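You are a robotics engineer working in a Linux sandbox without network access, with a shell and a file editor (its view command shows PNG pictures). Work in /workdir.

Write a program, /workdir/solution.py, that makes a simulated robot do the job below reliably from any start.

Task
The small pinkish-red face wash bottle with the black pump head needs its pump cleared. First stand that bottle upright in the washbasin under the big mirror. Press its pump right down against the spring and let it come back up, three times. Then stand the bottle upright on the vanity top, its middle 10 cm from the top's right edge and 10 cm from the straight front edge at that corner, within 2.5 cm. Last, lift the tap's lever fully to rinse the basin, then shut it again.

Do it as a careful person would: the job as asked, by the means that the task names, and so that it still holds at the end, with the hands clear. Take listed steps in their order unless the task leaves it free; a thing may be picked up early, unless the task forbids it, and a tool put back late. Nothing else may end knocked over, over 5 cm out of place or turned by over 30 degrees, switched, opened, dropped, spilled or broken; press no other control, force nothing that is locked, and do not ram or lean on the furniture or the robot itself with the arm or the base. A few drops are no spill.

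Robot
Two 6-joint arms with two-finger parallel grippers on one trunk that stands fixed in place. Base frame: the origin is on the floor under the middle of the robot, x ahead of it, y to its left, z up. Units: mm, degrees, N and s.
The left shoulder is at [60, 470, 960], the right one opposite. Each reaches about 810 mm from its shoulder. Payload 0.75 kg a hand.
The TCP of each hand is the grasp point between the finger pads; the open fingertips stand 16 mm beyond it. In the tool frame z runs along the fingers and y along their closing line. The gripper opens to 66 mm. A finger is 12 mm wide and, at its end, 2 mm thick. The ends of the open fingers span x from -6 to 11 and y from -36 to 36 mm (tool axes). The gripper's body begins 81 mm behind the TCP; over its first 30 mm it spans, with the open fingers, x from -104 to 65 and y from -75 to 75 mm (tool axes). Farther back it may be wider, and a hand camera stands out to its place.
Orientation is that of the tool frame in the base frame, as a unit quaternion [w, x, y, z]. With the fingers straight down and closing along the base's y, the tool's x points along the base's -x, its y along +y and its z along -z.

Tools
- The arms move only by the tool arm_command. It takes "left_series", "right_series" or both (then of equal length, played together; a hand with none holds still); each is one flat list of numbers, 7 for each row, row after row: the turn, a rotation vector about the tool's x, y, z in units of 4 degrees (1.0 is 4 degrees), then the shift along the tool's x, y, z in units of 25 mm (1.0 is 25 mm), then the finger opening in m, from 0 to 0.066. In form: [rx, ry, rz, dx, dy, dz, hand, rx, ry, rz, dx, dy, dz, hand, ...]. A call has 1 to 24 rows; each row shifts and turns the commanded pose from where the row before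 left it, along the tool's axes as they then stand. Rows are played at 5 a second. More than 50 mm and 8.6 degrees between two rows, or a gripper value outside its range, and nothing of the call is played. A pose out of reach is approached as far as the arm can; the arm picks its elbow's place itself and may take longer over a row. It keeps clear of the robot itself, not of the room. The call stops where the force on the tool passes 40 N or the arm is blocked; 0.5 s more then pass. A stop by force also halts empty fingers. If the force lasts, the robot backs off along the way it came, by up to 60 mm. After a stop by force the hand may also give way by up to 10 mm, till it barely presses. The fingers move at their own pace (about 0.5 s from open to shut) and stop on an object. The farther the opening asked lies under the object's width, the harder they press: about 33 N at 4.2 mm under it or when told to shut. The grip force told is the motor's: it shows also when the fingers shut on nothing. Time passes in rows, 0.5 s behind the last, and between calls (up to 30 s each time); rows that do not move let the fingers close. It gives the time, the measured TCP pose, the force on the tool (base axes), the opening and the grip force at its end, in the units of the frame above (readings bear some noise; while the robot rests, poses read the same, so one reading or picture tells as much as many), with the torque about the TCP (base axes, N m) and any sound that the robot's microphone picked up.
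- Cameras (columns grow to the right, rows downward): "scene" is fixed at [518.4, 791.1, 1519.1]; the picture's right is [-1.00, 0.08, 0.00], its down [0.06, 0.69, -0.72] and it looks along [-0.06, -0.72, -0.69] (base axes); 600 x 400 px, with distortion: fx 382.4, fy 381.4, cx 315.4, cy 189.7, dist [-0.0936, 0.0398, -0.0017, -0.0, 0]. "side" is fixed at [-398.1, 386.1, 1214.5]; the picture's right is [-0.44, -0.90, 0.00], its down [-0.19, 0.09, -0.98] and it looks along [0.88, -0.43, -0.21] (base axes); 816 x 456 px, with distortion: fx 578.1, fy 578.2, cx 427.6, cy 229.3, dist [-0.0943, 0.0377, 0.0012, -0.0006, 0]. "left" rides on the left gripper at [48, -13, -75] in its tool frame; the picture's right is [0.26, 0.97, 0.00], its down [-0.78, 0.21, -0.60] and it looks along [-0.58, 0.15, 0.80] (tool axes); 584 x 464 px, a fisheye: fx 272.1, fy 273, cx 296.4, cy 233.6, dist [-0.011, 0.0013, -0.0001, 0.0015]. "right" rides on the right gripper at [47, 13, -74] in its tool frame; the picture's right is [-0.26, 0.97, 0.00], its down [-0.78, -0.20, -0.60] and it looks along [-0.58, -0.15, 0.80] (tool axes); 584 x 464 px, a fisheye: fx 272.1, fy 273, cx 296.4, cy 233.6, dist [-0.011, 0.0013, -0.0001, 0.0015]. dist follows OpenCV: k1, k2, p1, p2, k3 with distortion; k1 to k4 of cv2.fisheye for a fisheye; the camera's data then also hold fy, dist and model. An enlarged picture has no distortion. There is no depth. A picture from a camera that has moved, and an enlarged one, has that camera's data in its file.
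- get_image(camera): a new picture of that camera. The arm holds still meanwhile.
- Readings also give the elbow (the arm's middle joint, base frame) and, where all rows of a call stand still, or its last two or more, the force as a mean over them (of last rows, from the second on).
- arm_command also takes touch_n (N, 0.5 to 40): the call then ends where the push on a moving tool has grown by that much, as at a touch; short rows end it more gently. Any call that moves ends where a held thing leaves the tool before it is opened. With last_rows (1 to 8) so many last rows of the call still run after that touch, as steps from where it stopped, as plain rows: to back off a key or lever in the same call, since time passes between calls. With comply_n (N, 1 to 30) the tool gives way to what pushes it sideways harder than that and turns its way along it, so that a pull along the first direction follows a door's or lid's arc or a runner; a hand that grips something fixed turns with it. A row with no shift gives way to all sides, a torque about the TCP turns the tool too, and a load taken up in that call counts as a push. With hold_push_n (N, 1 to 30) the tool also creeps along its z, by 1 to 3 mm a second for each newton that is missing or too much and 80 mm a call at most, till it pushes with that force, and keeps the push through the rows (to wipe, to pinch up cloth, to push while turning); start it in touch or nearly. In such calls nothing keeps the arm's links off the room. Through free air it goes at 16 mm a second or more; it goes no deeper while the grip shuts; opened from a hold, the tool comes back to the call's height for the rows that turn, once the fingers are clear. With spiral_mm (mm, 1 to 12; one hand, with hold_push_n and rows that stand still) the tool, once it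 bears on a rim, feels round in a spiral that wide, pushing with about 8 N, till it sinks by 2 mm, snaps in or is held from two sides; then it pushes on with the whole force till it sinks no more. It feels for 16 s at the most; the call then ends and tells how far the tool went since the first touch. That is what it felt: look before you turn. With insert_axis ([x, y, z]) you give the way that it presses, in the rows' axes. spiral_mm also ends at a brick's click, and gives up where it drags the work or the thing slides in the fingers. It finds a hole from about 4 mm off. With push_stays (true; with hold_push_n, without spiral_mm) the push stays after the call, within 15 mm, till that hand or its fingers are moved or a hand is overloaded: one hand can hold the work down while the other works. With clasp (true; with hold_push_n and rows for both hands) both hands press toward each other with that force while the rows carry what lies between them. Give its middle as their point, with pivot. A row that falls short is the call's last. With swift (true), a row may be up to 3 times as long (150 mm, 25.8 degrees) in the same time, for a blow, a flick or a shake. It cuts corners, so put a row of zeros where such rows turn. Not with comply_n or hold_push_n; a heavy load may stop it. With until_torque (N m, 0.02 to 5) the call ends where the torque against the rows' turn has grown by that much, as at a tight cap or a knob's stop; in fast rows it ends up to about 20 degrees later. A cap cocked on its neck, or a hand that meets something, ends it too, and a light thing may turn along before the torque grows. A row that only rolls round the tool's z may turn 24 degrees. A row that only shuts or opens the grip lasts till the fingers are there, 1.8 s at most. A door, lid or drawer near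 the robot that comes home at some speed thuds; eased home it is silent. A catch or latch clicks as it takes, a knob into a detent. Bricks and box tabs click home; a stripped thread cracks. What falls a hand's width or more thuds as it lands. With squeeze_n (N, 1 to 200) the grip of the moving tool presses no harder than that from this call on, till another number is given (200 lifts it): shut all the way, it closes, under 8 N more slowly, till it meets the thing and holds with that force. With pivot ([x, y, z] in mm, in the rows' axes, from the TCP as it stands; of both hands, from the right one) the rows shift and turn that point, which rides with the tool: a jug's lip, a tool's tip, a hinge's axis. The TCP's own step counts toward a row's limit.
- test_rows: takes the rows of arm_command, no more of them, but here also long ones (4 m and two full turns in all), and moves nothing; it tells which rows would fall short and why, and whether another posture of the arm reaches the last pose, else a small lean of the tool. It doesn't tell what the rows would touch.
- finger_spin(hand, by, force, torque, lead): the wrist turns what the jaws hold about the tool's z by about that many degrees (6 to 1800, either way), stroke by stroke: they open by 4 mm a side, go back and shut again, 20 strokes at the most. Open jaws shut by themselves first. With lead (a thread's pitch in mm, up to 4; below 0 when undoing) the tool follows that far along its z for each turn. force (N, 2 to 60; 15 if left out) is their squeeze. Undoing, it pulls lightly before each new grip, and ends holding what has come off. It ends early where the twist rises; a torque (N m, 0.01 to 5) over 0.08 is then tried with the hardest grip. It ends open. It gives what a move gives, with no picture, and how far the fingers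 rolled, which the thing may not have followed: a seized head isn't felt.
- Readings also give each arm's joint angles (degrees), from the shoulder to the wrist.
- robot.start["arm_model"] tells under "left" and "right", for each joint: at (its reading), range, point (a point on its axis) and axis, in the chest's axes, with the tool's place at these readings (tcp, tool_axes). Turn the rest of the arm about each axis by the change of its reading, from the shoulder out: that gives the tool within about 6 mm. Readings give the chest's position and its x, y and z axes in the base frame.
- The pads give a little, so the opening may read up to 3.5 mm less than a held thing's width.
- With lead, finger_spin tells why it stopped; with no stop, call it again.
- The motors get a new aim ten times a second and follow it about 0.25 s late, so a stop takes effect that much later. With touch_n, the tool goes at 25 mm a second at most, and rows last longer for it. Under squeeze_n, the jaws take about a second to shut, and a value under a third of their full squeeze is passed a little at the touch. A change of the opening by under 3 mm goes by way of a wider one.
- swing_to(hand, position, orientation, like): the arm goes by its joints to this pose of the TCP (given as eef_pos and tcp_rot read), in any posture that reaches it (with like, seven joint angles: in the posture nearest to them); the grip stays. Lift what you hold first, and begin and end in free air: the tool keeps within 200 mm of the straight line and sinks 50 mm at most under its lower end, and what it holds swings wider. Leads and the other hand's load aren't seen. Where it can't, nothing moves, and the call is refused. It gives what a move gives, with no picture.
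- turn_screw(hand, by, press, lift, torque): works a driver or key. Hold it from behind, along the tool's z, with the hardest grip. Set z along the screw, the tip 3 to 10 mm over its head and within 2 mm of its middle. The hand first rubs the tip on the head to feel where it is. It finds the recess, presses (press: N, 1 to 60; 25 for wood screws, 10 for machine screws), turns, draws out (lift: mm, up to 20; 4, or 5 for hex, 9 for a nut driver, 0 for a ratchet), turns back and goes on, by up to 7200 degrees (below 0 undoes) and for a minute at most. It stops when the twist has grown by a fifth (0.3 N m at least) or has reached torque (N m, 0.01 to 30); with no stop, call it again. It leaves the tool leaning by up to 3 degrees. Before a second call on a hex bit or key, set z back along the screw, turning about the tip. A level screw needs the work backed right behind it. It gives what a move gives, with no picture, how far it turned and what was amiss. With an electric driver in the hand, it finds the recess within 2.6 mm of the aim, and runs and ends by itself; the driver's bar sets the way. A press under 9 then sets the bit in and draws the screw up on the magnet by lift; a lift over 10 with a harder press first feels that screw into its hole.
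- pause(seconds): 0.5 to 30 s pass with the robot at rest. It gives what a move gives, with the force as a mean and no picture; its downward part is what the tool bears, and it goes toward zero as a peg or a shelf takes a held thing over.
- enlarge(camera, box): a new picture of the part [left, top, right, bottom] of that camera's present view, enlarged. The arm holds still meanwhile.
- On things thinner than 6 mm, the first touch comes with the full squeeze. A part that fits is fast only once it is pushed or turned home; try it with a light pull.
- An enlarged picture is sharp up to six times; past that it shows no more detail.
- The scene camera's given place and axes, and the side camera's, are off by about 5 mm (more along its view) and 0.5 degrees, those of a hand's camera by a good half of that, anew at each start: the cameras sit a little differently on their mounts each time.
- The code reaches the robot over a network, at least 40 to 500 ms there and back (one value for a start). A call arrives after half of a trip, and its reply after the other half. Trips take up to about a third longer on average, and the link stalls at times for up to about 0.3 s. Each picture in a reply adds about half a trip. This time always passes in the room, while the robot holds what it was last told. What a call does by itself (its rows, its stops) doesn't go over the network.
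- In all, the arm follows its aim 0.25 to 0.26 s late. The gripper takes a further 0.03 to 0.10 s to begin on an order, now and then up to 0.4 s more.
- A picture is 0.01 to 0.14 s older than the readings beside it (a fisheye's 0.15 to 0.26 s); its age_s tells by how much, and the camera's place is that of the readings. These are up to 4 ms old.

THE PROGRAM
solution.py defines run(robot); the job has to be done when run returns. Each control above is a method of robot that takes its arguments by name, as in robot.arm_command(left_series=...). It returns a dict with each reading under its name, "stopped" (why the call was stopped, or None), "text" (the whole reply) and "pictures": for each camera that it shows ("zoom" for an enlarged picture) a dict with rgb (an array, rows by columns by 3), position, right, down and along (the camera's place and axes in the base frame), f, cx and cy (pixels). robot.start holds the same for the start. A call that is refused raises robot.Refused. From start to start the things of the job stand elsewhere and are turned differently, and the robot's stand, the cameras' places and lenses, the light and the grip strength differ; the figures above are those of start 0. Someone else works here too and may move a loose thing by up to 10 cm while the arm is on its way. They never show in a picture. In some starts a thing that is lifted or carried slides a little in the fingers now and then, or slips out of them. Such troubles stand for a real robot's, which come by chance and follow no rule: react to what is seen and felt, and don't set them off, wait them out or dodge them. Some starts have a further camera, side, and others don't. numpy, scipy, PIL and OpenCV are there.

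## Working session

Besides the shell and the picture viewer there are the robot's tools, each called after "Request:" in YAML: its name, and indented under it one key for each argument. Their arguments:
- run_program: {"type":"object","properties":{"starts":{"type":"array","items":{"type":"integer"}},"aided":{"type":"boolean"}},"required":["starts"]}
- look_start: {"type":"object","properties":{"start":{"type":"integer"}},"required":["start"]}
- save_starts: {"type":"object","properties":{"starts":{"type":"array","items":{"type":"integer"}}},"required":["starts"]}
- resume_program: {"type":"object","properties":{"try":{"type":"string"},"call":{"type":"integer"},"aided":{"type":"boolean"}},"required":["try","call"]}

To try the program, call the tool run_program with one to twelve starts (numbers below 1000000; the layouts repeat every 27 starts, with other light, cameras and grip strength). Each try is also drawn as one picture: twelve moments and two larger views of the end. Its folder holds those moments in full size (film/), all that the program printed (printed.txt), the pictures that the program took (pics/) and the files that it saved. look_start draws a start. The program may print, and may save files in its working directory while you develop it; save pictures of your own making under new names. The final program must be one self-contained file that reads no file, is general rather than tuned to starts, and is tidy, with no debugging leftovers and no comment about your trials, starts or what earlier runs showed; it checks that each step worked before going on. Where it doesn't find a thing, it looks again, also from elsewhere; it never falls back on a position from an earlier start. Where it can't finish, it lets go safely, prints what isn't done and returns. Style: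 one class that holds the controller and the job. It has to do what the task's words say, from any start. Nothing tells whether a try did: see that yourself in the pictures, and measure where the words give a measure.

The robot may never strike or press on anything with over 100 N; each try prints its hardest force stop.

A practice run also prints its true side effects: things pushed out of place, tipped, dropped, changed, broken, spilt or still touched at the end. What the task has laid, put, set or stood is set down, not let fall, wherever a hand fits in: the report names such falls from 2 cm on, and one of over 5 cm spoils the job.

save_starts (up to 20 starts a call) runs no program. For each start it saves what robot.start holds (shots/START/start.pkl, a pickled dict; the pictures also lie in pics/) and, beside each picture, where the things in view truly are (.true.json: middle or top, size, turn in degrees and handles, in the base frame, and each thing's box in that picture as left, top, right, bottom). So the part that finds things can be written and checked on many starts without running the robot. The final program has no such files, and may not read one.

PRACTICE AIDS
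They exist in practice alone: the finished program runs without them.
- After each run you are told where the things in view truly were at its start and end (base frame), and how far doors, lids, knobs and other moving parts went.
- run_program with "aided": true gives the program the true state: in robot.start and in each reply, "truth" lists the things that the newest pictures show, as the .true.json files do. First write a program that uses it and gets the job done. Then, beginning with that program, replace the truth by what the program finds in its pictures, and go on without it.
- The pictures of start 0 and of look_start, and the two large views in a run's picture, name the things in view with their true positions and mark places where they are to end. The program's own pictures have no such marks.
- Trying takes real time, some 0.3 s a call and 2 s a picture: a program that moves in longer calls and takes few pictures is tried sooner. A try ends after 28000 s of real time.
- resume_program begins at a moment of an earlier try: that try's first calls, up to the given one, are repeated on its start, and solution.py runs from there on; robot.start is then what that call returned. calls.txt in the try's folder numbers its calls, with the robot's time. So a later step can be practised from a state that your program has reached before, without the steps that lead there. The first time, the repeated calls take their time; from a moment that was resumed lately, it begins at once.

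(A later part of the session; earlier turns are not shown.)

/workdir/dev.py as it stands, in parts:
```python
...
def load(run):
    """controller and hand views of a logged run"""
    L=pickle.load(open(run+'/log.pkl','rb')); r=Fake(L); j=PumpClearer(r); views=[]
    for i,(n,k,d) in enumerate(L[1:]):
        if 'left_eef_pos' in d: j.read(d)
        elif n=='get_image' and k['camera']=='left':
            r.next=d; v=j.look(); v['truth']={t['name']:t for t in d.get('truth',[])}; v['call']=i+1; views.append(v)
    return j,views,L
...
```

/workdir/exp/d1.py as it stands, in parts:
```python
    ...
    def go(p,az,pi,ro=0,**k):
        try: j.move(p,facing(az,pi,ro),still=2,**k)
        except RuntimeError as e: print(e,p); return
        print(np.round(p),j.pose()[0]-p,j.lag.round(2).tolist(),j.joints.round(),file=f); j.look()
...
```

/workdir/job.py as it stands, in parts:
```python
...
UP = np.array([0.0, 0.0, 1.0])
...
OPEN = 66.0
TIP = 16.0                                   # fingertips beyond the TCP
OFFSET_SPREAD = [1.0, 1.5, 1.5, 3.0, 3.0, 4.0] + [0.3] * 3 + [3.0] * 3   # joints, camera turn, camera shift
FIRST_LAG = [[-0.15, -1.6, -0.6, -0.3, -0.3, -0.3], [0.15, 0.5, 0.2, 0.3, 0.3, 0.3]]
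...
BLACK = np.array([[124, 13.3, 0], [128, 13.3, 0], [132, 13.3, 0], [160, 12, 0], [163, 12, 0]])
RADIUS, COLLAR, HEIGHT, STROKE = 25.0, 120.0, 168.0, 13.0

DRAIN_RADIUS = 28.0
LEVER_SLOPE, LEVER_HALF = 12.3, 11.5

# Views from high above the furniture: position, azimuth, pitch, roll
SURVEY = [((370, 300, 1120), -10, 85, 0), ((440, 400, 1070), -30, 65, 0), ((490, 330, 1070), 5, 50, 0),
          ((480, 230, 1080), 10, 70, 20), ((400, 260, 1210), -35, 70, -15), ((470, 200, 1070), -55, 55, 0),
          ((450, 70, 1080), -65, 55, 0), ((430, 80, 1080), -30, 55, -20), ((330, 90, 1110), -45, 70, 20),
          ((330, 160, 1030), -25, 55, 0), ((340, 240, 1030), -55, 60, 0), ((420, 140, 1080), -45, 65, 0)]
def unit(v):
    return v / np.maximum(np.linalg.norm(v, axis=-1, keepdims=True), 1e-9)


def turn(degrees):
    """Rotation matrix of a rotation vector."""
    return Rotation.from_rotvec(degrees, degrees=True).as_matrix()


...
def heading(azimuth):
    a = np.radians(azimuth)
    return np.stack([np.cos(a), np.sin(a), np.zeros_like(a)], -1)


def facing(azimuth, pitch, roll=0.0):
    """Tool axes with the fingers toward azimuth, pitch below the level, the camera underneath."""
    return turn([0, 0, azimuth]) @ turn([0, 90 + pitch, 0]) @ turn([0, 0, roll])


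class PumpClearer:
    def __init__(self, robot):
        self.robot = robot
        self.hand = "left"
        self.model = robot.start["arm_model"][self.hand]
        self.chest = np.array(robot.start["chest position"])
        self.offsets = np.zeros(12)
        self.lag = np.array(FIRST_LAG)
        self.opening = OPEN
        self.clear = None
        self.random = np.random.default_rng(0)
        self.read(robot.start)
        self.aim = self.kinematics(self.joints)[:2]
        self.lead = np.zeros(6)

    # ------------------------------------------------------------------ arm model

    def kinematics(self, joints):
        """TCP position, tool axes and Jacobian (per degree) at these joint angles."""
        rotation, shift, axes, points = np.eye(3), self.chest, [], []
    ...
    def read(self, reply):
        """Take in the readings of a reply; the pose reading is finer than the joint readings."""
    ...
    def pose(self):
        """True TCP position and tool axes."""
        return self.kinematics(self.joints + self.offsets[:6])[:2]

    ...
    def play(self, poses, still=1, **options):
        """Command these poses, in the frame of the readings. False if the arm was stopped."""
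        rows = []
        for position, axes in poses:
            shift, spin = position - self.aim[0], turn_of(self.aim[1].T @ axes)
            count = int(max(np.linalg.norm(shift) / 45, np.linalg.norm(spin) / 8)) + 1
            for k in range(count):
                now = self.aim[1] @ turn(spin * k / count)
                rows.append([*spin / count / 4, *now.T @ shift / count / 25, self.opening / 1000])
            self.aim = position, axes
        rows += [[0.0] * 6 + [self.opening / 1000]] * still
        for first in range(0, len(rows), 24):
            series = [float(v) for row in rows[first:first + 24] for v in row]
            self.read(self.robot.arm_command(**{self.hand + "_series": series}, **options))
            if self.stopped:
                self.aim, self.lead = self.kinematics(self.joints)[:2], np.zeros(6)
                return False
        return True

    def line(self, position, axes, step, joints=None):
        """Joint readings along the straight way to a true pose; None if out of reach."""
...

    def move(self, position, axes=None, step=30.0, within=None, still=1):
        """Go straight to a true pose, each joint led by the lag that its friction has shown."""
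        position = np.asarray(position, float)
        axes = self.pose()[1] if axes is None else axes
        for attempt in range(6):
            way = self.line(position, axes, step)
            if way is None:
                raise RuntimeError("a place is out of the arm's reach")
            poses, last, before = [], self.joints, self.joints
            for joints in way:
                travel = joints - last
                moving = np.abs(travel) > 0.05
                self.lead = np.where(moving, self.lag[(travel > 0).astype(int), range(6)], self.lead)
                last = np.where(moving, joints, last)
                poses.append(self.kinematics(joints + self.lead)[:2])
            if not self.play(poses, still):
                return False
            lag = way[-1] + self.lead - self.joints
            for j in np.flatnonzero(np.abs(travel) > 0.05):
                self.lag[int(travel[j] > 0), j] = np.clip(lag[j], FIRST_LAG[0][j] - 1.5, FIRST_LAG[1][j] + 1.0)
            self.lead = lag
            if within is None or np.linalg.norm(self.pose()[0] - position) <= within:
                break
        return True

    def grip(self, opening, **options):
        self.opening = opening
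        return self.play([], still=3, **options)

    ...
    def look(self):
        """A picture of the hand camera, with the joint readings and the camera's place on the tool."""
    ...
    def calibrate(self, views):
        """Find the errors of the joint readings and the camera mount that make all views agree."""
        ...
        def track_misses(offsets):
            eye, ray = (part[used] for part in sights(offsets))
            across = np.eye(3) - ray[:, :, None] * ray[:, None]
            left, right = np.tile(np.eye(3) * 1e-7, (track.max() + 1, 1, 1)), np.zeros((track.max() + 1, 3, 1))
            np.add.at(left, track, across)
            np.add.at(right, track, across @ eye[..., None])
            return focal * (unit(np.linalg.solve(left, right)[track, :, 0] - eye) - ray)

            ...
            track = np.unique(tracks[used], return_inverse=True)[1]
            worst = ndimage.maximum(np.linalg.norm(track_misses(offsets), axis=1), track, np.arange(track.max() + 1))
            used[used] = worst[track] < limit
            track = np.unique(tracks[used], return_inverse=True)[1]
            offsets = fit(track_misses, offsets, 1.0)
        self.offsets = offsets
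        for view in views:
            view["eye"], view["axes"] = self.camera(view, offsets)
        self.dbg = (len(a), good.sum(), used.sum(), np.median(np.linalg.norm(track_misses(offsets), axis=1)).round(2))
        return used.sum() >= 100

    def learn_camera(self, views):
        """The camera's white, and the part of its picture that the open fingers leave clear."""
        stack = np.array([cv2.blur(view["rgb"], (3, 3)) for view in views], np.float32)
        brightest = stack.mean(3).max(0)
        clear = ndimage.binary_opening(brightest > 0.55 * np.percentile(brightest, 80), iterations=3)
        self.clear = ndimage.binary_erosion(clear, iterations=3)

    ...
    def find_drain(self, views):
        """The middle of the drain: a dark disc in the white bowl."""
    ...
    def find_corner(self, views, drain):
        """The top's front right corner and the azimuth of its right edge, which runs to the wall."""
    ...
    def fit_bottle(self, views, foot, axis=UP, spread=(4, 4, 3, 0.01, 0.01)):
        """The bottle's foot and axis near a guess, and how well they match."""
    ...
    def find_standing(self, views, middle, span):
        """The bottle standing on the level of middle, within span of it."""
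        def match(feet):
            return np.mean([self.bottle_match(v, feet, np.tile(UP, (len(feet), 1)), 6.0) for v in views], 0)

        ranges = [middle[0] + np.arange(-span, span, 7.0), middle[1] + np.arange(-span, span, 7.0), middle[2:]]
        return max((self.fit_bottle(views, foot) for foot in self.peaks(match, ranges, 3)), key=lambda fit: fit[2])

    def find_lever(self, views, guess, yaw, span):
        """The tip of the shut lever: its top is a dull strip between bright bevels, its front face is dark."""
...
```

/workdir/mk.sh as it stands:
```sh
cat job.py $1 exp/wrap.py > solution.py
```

View /workdir/v/a.png

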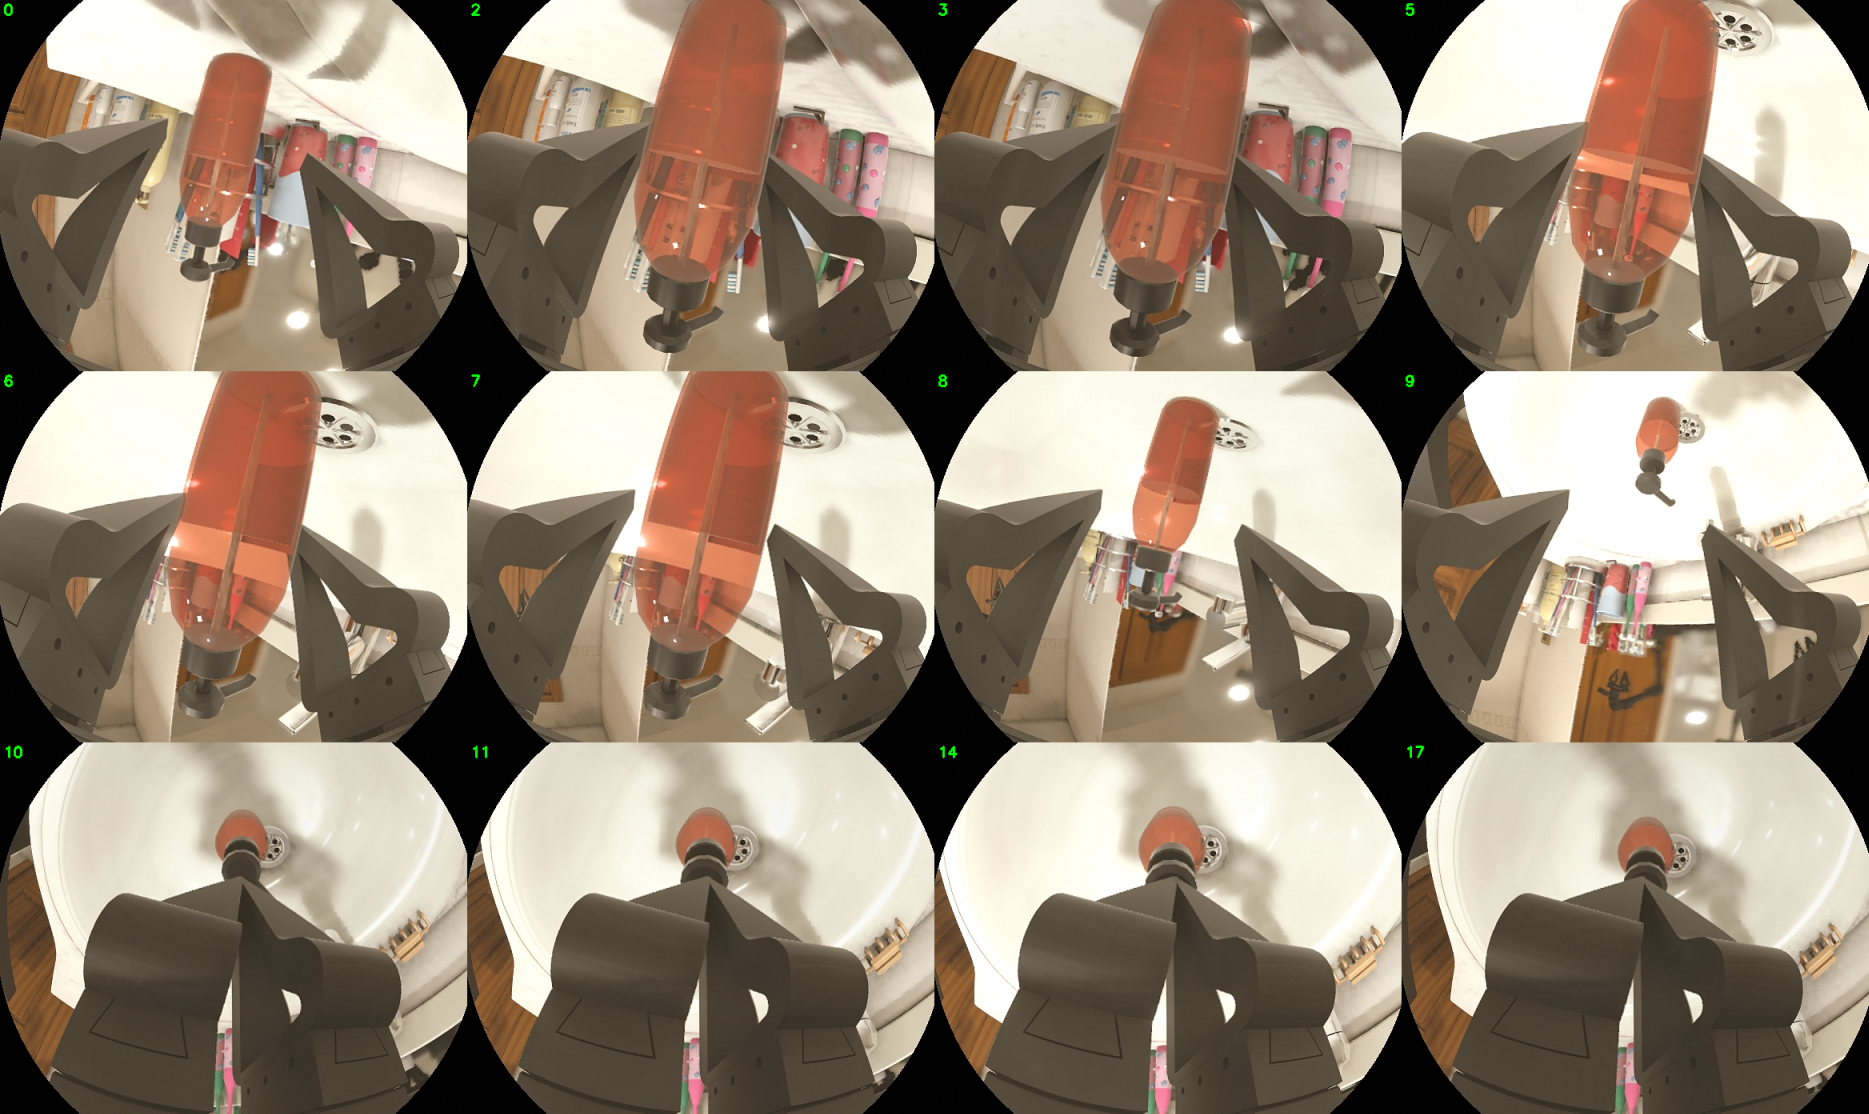

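```bash
cd /workdir && python3 - <<'E'
s=open('job.py').read()
s=s.replace("RADIUS, COLLAR, HEIGHT, STROKE = 25.0, 120.0, 168.0, 13.0\n","RADIUS, COLLAR, HEIGHT, STROKE = 25.0, 121.0, 168.0, 13.0\nGRASP_HEIGHT, GRASP_PITCH = 82.0, 32.0\nLIFT = 45.0                                  # over the top: clears the basin's rim\n")
s=s.replace("TIP = 16.0                                   # fingertips beyond the TCP\n","TIP = np.array([3.0, 0.0, 16.0])             # middle of the shut fingertips, tool frame\nHAND, REACH = 200.0, 588.0                   # wrist to TCP; shoulder to wrist, the elbow still bent\n")
s=s.replace("LEVER_SLOPE, LEVER_HALF = 12.3, 11.5\n","LEVER_SLOPE, LEVER_HALF, LEVER_SWING = 12.3, 11.5, 28.0\nLEVER_FROM_DRAIN, PIVOT_FROM_TIP, HOLD_FROM_TIP = np.array([[64, 3, 241], [104, 0, -41], [16, 0, -6.0]])\nLEVER_VIEWS = [((-80, -98, 87), 20, 65), ((-30, 0, 67), 0, 70), ((-40, 72, 57), -30, 55)]\n")
s=s.replace('''def facing(''','''def azimuth_of(v):
    return np.degrees(np.arctan2(v[1], v[0]))


def angle_between(a, b):
    return np.degrees(np.arccos(np.clip(unit(a) @ unit(b), -1, 1)))


def facing(''')
s=s.replace('''        self.offsets = np.zeros(12)
''','''        self.shoulder = self.chest + self.model["point"][1]
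        self.offsets = np.zeros(12)
''')
s=s.replace('''        self.lead = np.zeros(6)

''','''        self.lead = np.zeros(6)
        self.drain = self.corner = self.yaw = None
        self.foot, self.axis = None, UP
        self.held = None

''',1)
s=s.replace("step=30.0, within=None, still=1):","step=30.0, within=None, still=1, touching=False):")
s=s.replace('''                return False
            lag = way''','''                return False
            if touching:
                break
            lag = way''')
s=s.replace('''    def grip(self''','''    def feel(self, way, plausible, slack, steer=0.0):
        """Follow close-set positions till the hand gets no farther at a plausible place. False if it never does."""
        axes, reached, trim = self.pose()[1], [], np.zeros(3)
        for i, target in enumerate(way[1:]):
            along = unit(target - way[i])
            forced = not self.move(target + trim, axes, step=60, touching=True)
            reached.append(self.pose()[0])
            behind = target - reached[-1]
            trim += steer * (behind - along * (behind @ along))
            stuck = i >= 2 and (reached[-1] - reached[-3]) @ along < 0.25 * np.linalg.norm(target - way[i - 1])
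            self.note("feel", behind, reached[-1], self.force, self.gap, self.stopped)
            if forced or stuck and plausible(reached[-1]) or behind @ along > slack:
                return plausible(reached[-1])
        return False

    def ease(self):
        """Take the push off whatever the hand touches."""
        self.lead = np.zeros(6)
        self.play([self.kinematics(self.joints)[:2]])

    def grip(self''')
s=s.replace("        self.dbg = (len(a), good.sum(), used.sum(), np.median(np.linalg.norm(track_misses(offsets), axis=1)).round(2))\n","        self.note('calibrated', offsets, len(a), good.sum(), used.sum(), np.median(np.linalg.norm(track_misses(offsets), axis=1)).round(2))\n")
s+='''
    # ------------------------------------------------------------------ the bottle

    def note(self, *things):
        print(*[np.round(t, 2) if isinstance(t, (float, np.floating)) else t for t in things])

    def stance(self, point):
        """Tool axes for a side grasp at point: the wrist bent and within reach."""
        radial = azimuth_of(point - self.shoulder)
        for pitch in (GRASP_PITCH, 24, 16, 8):
            for azimuth in np.linspace(min(radial - 20, -60), radial, 6):
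                axes = facing(azimuth, pitch)
                if np.linalg.norm(point - HAND * axes[:, 2] - self.shoulder) < REACH:
                    return axes
        raise RuntimeError("the bottle is out of the arm's reach")

    @staticmethod
    def backed_off(point, axes, distance):
        return point + (UP - heading(azimuth_of(axes[:, 2]))) * distance

    def holding(self):
        return 2 * RADIUS - 7 < self.gap < 2 * RADIUS + 4

    def travel(self, position, axes, height, **options):
        """Rise to a height, go over and come down to the pose."""
        at = self.pose()[0]
        if np.linalg.norm((position - at)[:2]) > 50:
            if at[2] < height - 10:
                self.move([at[0], at[1], height])
            if position[2] < height - 10:
                self.move([position[0], position[1], height], axes)
        return self.move(position, axes, **options)

    def locate(self):
        """Look for the bottle around its last place, from close by and then from farther off."""
        for distance, span in ((70, 30), (130, 130)):
            point = self.foot + UP * GRASP_HEIGHT
            axes = self.stance(point)
            self.travel(self.backed_off(point, axes, distance), axes, self.corner[2] + 200, still=2)
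            view = self.look()
            foot, axis, value = self.find_standing([view], self.foot, span)
            if value < 0.5 and span < 100:
                foot, axis, value = self.find_standing([view], self.foot, 130)
            self.note("locate", foot, value)
            if value > 0.45:
                moved, self.foot, self.axis = np.linalg.norm(foot - self.foot), foot, axis
                return moved < 15 and distance < 100
        raise RuntimeError("the bottle is not to be seen")

    def pick(self):
        """Grasp the standing bottle from the side. False if it isn't there to be grasped."""
        point = self.foot + UP * GRASP_HEIGHT
        axes = self.stance(point)
        self.move(self.backed_off(point, axes, 45), axes, step=15, within=3)
        arrived = self.move(point, axes, step=10, within=3, still=2)
        foot, axis, value = self.fit_bottle([self.look()], self.foot)
        self.note("at bottle", arrived, self.pose()[0] - point, foot - self.foot, value)
        if arrived and value > 0.5 and np.linalg.norm(foot - self.foot) < 12:
            self.foot = foot
            self.grip(0.0)
            if self.holding():
                at, axes = self.pose()
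                self.held = axes.T @ (foot - at), axes.T @ UP
                return True
        self.let_go()
        return False

    def let_go(self):
        self.held = None
        self.ease()
        self.grip(OPEN)
        at, axes = self.pose()
        self.move(self.backed_off(at, axes, 70), axes, step=12, still=2)

    def check_hold(self):
        """Measure how the bottle sits in the fingers. False if it has left them."""
        at, axes = self.pose()
        self.foot, self.axis = at + axes @ self.held[0], axes @ self.held[1]
        if not self.holding():
            return False
        foot, axis, value = self.fit_bottle([self.look()], self.foot, self.axis, (3, 3, 6, 5, 5))
        self.note("hold", axes.T @ (foot - at), angle_between(axis, self.axis), angle_between(axis, UP), value, self.gap)
        if value > 0.45:
            self.foot, self.axis = foot, axis
            self.held = axes.T @ (foot - at), axes.T @ axis
        return True

    def pose_for(self, foot, azimuth):
        """The pose in which the held bottle is upright with its foot there."""
        axes = facing(azimuth, GRASP_PITCH)
        axis = axes @ self.held[1]
        axes = turn(unit(np.cross(axis, UP)) * angle_between(axis, UP)) @ axes
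        return foot - axes @ self.held[0], axes

    def carry(self, place):
        """Carry the held bottle low over the furniture to just above place. False if it slips out."""
        azimuth = azimuth_of(self.stance(place + UP * GRASP_HEIGHT)[:, 2])
        height = self.corner[2] + LIFT
        stages = [(np.r_[self.foot[:2], height], azimuth_of(self.pose()[1][:, 2])),
                  (np.r_[place[:2], height], azimuth), (place + UP * 25, azimuth)]
        for foot, toward in stages:
            position, axes = self.pose_for(foot, toward)
            self.move(position, axes, step=20, within=6, still=2)
            self.note("carry", self.pose()[0] - position, self.force, self.stopped)
            if not self.check_hold():
                return False
        return True

    def set_down(self, place):
        """Lower the bottle till it stands, and let go."""
        position, axes = self.pose_for(place, azimuth_of(self.pose()[1][:, 2]))
        self.move(position + UP * 14, axes, step=8)
        way = position + np.arange(14, -45, -3.5)[:, None] * UP
        stands = self.feel(way, lambda at: abs(at[2] - position[2]) < 20, slack=25, steer=0.5)
        at, axes = self.pose()
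        self.foot = at + axes @ self.held[0]
        self.note("set down", stands, self.foot - place)
        self.let_go()

    def stand_at(self, place, tolerance):
        """Stand the bottle upright at place and see that it stands there."""
        for _ in range(8):
            if not self.locate():
                continue
            if np.linalg.norm((self.foot - place)[:2]) < tolerance:
                return
            if self.pick():
                if self.carry(place):
                    self.set_down(place)
                else:
                    self.note("SLIPPED", self.foot, self.stopped)
                    self.foot[2] = place[2]
                    self.let_go()
        raise RuntimeError("the bottle would not stand at its place")

    # ------------------------------------------------------------------ the job

    def survey(self):
        """Look over the furniture, calibrate on the views and find the basin, the corner and the bottle."""
        views = []
        for position, *angles in SURVEY:
            self.move(position, facing(*angles), step=40, still=2)
            views.append(self.look())
        self.learn_camera(views)
        self.calibrate(views)
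        self.drain, value = self.find_drain(views)
        self.note("drain", self.drain, value)
        self.corner, self.yaw, value = self.find_corner(views, self.drain)
        self.note("corner", self.corner, self.yaw, value)
        self.foot, _, value = self.find_standing(views[5:], self.corner + [170, 190, 0], 170)
        self.note("bottle", self.foot, value)

    def into_basin(self):
        self.stand_at(self.drain - heading(self.yaw) * (DRAIN_RADIUS + RADIUS), 20)

    def pump(self):
        """Press the pump right down with the shut fingertips and let it come back, three times."""
        side_view = self.look()
        axes = facing(-60, 90)
        self.move(self.pose()[0] + UP * 130)
        self.move(self.foot + UP * (HEIGHT + 60), axes, still=2)
        self.foot, self.axis, value = self.fit_bottle([side_view, self.look()], self.foot, spread=(3, 3, 2, 1, 1))
        self.note("pump", self.foot, angle_between(self.axis, UP), value)
        touch = self.foot + self.axis * HEIGHT - axes @ TIP
        self.grip(0.0)
        for _ in range(3):
            self.move(touch + UP * 20, axes, step=15, within=2)
            self.move(touch + UP * 8, axes, step=8, within=1.5)
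            way = touch + np.arange(8, -STROKE - 45, -4.0)[:, None] * UP
            down = self.feel(way, lambda at: STROKE - 4 < touch[2] - at[2] < STROKE + 7, slack=36, steer=0.7)
            self.note("pressed", down, self.pose()[0] - touch)
            self.move(touch + UP * 30, axes, step=8, within=8)
        self.move(touch + UP * 60, axes)
        self.grip(OPEN)
        point = self.foot + UP * GRASP_HEIGHT
        axes = self.stance(point)
        self.move(self.backed_off(point, axes, 70) + UP * 110, axes)

    def onto_top(self):
        self.stand_at(self.corner + heading(self.yaw) * 100 + heading(self.yaw + 90) * 100, 10)

    def rinse(self):
        """Lift the tap's lever to its stop, let the water run and push the lever home."""
        room = turn([0, 0, self.yaw])
        guess, views = self.drain + room @ LEVER_FROM_DRAIN, []
        self.move(self.pose()[0] + UP * 80 - heading(azimuth_of(self.pose()[1][:, 2])) * 40)
        for shift, azimuth, pitch in LEVER_VIEWS:
            self.move(guess + room @ shift, facing(azimuth + self.yaw, pitch), still=2)
            views.append(self.look())
        tip, value = self.find_lever(views, guess, self.yaw, 25)
        self.note("lever", tip, tip - guess, value)
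        pivot, hold, axes = tip + room @ PIVOT_FROM_TIP, tip + room @ HOLD_FROM_TIP, facing(self.yaw, 52)
        self.move(hold - axes[:, 2] * 50, axes, within=3)
        self.move(hold, axes, step=10, within=2.5)
        self.grip(0.0)
        self.note("lever held", self.gap, self.pose()[0] - hold)
        arm = self.pose()[0] - pivot

        def lifted(at):
            return np.degrees(np.arctan2(np.cross(arm, at - pivot) @ room[:, 1], arm @ (at - pivot)))

        def arc(angles):
            return np.array([pivot + turn(room[:, 1] * angle) @ arm for angle in angles])

        up = self.feel(arc(np.r_[0:20:4, 20:48:1.5]), lambda at: lifted(at) > LEVER_SWING - 4, slack=22)
        top = lifted(self.pose()[0])
        self.note("lever up", up, top)
        self.ease()
        self.robot.pause(seconds=4)
        down = self.feel(arc(top - np.r_[0:20:4, 20:48:1.5]), lambda at: lifted(at) < 4, slack=22)
        self.note("lever down", down, lifted(self.pose()[0]))
        self.ease()
        self.grip(OPEN)
        self.move(hold - axes[:, 2] * 60, axes, step=12)
        views = []
        for shift, azimuth, pitch in LEVER_VIEWS:
            self.move(guess + room @ shift, facing(azimuth + self.yaw, pitch), still=2)
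            views.append(self.look())
        now, value = self.find_lever(views, guess, self.yaw, 25)
        self.note("lever after", now - tip, value)

    def work(self):
        self.survey()
        self.into_basin()
        self.pump()
        self.onto_top()
        self.rinse()
        self.move(SURVEY[0][0], facing(*SURVEY[0][1:]))


def run(robot):
    PumpClearer(robot).work()
'''
open('job.py','w').write(s)
E
cat > exp/wrap.py <<'E'


import pickle as _pk, traceback as _tb
class _Log:
    def __init__(s,r): s.r=r; s.start=r.start; s.Refused=r.Refused; s.log=[('start',{},dict(r.start))]
    def __getattr__(s,n):
        def f(**k):
            d=getattr(s.r,n)(**k); s.log.append((n,k,dict(d)))
            if d.get('stopped'): print('   !!',len(s.log)-1,d['stopped'][:150],file=_out)
            return d
        return f
_run=run
def run(robot):
    global _out
    np.set_printoptions(precision=1,suppress=True,linewidth=200)
    r=_Log(robot); _out=open('notes.txt','w')
    def note(self,*t):
        T=[d['truth'] for n,k,d in r.log[-1:] if d.get('truth')]
        x=''
        if T: x=' | '+' '.join(f"{q['name'][-6:]}:{q.get('now',q.get('centre'))},{q.get('tilt','')}" for q in T[0] if q['name'].startswith(('face wash','washbasin tap l')))
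        print(len(r.log)-1,*[np.round(v,2) if isinstance(v,(float,np.floating)) else v for v in t],x,file=_out)
    PumpClearer.note=note
    try: _run(r)
    except Exception: _tb.print_exc(file=_out); print('EXC',_tb.format_exc()[-300:])
    finally: _pk.dump(r.log,open('log.pkl','wb')); _out.close()
E
./mk.sh; python3 -c "
import pickle
d=pickle.load(open('shots/0/start.pkl','rb')); print(d['arm_model']['left'])"
```

```text
{'at': [48.96, -0.56, 0.01, 72.28, 0.09, 108.93, 48.86], 'range': [[-175.0, 175.0], [-104.0, 70.0], [0.0, 0.0], [2.0, 178.0], [-175.0, 175.0], [-105.0, 126.0], [-175.0, 175.0]], 'point': [[60.0, 470.0, -48.0], [60.0, 470.0, 0.0], [60.0, 470.0, 0.0], [97.2, 427.3, 300.6], [221.9, 284.1, 363.3], [284.2, 212.4, 394.7], [283.3, 213.2, 289.9]], 'axis': [[0.0, 0.0, -1.0], [0.7542, 0.6566, 0.0], [0.0, 0.0, 0.0], [0.7542, 0.6566, 0.0], [-0.6235, 0.7162, -0.3137], [0.7546, 0.6562, -0.0015], [0.0086, -0.0076, 0.9999]], 'slides': [False, False, False, False, False, False, False], 'tcp': [282.6, 214.0, 194.9], 'tool_axes': [[-1.0, 0.0014, 0.0078], [0.0014, 1.0, 0.0076], [-0.0078, 0.0076, -0.9999]]}
```

Request:
run_program:
  starts: [0,5]
  aided: true

```text
start 0: the program ran to its end; ended at 280 s after 169 calls; force stops 0; side effects: none; picture: runs/007_start0/film.png
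truly, at the start (base frame, mm): face wash bottle middle [530.0, 38.0, 898.0], turned 95.0 degrees; washbasin top [488.0, 345.0, 722.0], turned -90.0 degrees; face wash bottle pump middle [537.0, 39.0, 992.0], slid to -0.0 (shut 0.0, open 13.0); vanity right top top [500.0, -50.0, 830.0], turned -90.0 degrees; washbasin tap lever middle [677.0, 348.0, 937.0], turned to -0.0 degrees (shut 0.0, open 28.0); deodorant can cap middle [524.0, -498.0, 961.0], turned -80.0 degrees; sun spray bottle cap middle [518.0, -588.0, 946.0], turned -90.0 degrees; lotion bottle pump middle [567.0, -376.0, 993.0], slid to -0.0 (shut 0.0, open 13.0); deodorant can cap middle [518.0, -412.0, 856.0], turned -90.0 degrees; deodorant can middle [524.0, -498.0, 863.0], turned -80.0 degrees; hairspray can cap middle [622.0, -500.0, 951.0], turned -90.0 degrees; sun spray bottle middle [518.0, -588.0, 856.0], turned -90.0 degrees; lotion bottle pump middle [666.0, -368.0, 1033.0], slid to -0.0 (shut 0.0, open 13.0); dry shampoo can cap middle [678.0, -555.0, 991.0], turned -90.0 degrees; lotion bottle middle [574.0, -378.0, 866.0], turned -105.0 degrees; deodorant can middle [518.0, -412.0, 811.0], turned -90.0 degrees
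truly, at the end (base frame, mm): face wash bottle middle [479.0, -61.0, 898.0], turned 85.0 degrees; washbasin top [488.0, 345.0, 722.0], turned -90.0 degrees; face wash bottle pump middle [486.0, -62.0, 992.0], slid to -0.0 (shut 0.0, open 13.0); vanity right top top [500.0, -50.0, 830.0], turned -90.0 degrees; washbasin tap lever middle [677.0, 348.0, 937.0], turned to -0.0 degrees (shut 0.0, open 28.0); deodorant can cap middle [524.0, -498.0, 961.0], turned -80.0 degrees; sun spray bottle cap middle [518.0, -588.0, 946.0], turned -90.0 degrees; lotion bottle pump middle [567.0, -376.0, 993.0], slid to -0.0 (shut 0.0, open 13.0); deodorant can cap middle [518.0, -412.0, 856.0], turned -90.0 degrees; deodorant can middle [524.0, -498.0, 863.0], turned -80.0 degrees; hairspray can cap middle [622.0, -500.0, 951.0], turned -90.0 degrees; sun spray bottle middle [518.0, -588.0, 856.0], turned -90.0 degrees; lotion bottle pump middle [666.0, -368.0, 1033.0], slid to -0.0 (shut 0.0, open 13.0); hair claw jaw middle [678.0, 417.0, 856.0], turned to -0.0 degrees (shut 0.0, open 50.0); dry shampoo can cap middle [678.0, -555.0, 991.0], turned -90.0 degrees; lotion bottle middle [574.0, -378.0, 866.0], turned -105.0 degrees
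truly, parts that move: face wash bottle pump slides from 0 (shut) to 13 (open) mm: -0 at the start, -0 to 13 on the way, -0 at the end; washbasin tap lever turns from 0 (shut) to 28 (open) degrees: -0 at the start, -0 to 28 on the way, -0 at the end; lotion bottle pump slides from 0 (shut) to 13 (open) mm: -0 at the start, -0 to -0 on the way, -0 at the end; hair claw jaw turns from 0 (shut) to 50 (open) degrees: -0 at the start, -0 to -0 on the way, -0 at the end; hand lotion bottle pump slides from 0 (shut) to 13 (open) mm: -0 at the start, -0 to -0 on the way, -0 at the end; micellar water bottle pump slides from 0 (shut) to 13 (open) mm: -0 at the start, -0 to -0 on the way, -0 at the end; mouth rinse bottle flip lid turns from 0 (shut) to 150 (open) degrees: -0 at the start, -0 to -0 on the way, -0 at the end

start 5: the program ran to its end; ended at 114 s after 66 calls; force stops 0; side effects: pink wash tipped; picture: runs/007_start5/film.png
truly, at the start (base frame, mm): face wash bottle middle [581.0, -37.0, 898.0], turned -125.0 degrees; washbasin top [538.0, 295.0, 722.0], turned -90.0 degrees; face wash bottle pump middle [575.0, -33.0, 992.0], slid to -0.0 (shut 0.0, open 13.0); vanity right top top [550.0, -100.0, 830.0], turned -90.0 degrees; washbasin tap lever middle [727.0, 298.0, 937.0], turned to -0.0 degrees (shut 0.0, open 28.0); deodorant can cap middle [574.0, -548.0, 961.0], turned -80.0 degrees; lotion bottle pump middle [617.0, -426.0, 993.0], slid to -0.0 (shut 0.0, open 13.0); sun spray bottle cap middle [568.0, -638.0, 946.0], turned -90.0 degrees; deodorant can cap middle [568.0, -462.0, 856.0], turned -90.0 degrees; deodorant can middle [574.0, -548.0, 863.0], turned -80.0 degrees; hairspray can cap middle [672.0, -550.0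, 951.0], turned -90.0 degrees; lotion bottle pump middle [716.0, -418.0, 1033.0], slid to -0.0 (shut 0.0, open 13.0); sun spray bottle middle [568.0, -638.0, 856.0], turned -90.0 degrees; deodorant can middle [568.0, -462.0, 811.0], turned -90.0 degrees; lotion bottle middle [624.0, -428.0, 866.0], turned -105.0 degrees
truly, at the end (base frame, mm): face wash bottle middle [570.0, 271.0, 747.0], turned -154.0 degrees; washbasin top [538.0, 295.0, 722.0], turned -90.0 degrees; face wash bottle pump middle [523.0, 352.0, 745.0], slid to -0.0 (shut 0.0, open 13.0); vanity right top top [550.0, -100.0, 830.0], turned -90.0 degrees; washbasin tap lever middle [727.0, 298.0, 937.0], turned to -0.0 degrees (shut 0.0, open 28.0); hair claw jaw middle [728.0, 367.0, 856.0], turned to -0.0 degrees (shut 0.0, open 50.0); hair claw middle [746.0, 369.0, 858.0], turned -82.0 degrees; washbasin plug middle [650.0, 635.0, 846.0], turned -90.0 degrees; hand lotion bottle middle [747.0, 545.0, 917.0], turned -165.0 degrees; hand lotion bottle pump middle [745.0, 552.0, 1029.0], slid to -0.0 (shut 0.0, open 13.0); micellar water bottle middle [745.0, 610.0, 920.0], turned -115.0 degrees; deodorant can cap middle [574.0, -548.0, 961.0], turned -80.0 degrees; lotion bottle pump middle [617.0, -426.0, 993.0], slid to -0.0 (shut 0.0, open 13.0); micellar water bottle pump middle [739.0, 613.0, 1036.0], slid to -0.0 (shut 0.0, open 13.0); sun spray bottle cap middle [568.0, -638.0, 946.0], turned -90.0 degrees; deodorant can cap middle [568.0, -462.0, 856.0], turned -90.0 degrees
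truly, parts that move: face wash bottle pump slides from 0 (shut) to 13 (open) mm: -0 at the start, -0 to -0 on the way, -0 at the end; washbasin tap lever turns from 0 (shut) to 28 (open) degrees: -0 at the start, -0 to -0 on the way, -0 at the end; lotion bottle pump slides from 0 (shut) to 13 (open) mm: -0 at the start, -0 to -0 on the way, -0 at the end; hand lotion bottle pump slides from 0 (shut) to 13 (open) mm: -0 at the start, -0 to -0 on the way, -0 at the end; hair claw jaw turns from 0 (shut) to 50 (open) degrees: -0 at the start, -0 to -0 on the way, -0 at the end; micellar water bottle pump slides from 0 (shut) to 13 (open) mm: -0 at the start, -0 to -0 on the way, -0 at the end; mouth rinse bottle flip lid turns from 0 (shut) to 150 (open) degrees: -0 at the start, -0 to -0 on the way, -0 at the end; hand soap bottle pump slides from 0 (shut) to 13 (open) mm: -0 at the start, -0 to -0 on the way, -0 at the end
EXC ~~^^^^^^^^^^^^^^^^^^^^^^^^^^^^^^^^^^^^^^^^^^^^^^^^^^^^^^^^^^^^^^
  File "solution.py", line 622, in stand_at
    if not self.locate():
           ~~~~~~~~~~~^^
  File "solution.py", line 547, in locate
    raise RuntimeError("the bottle is not to be seen")
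RuntimeError: the bottle is not to be seen
```

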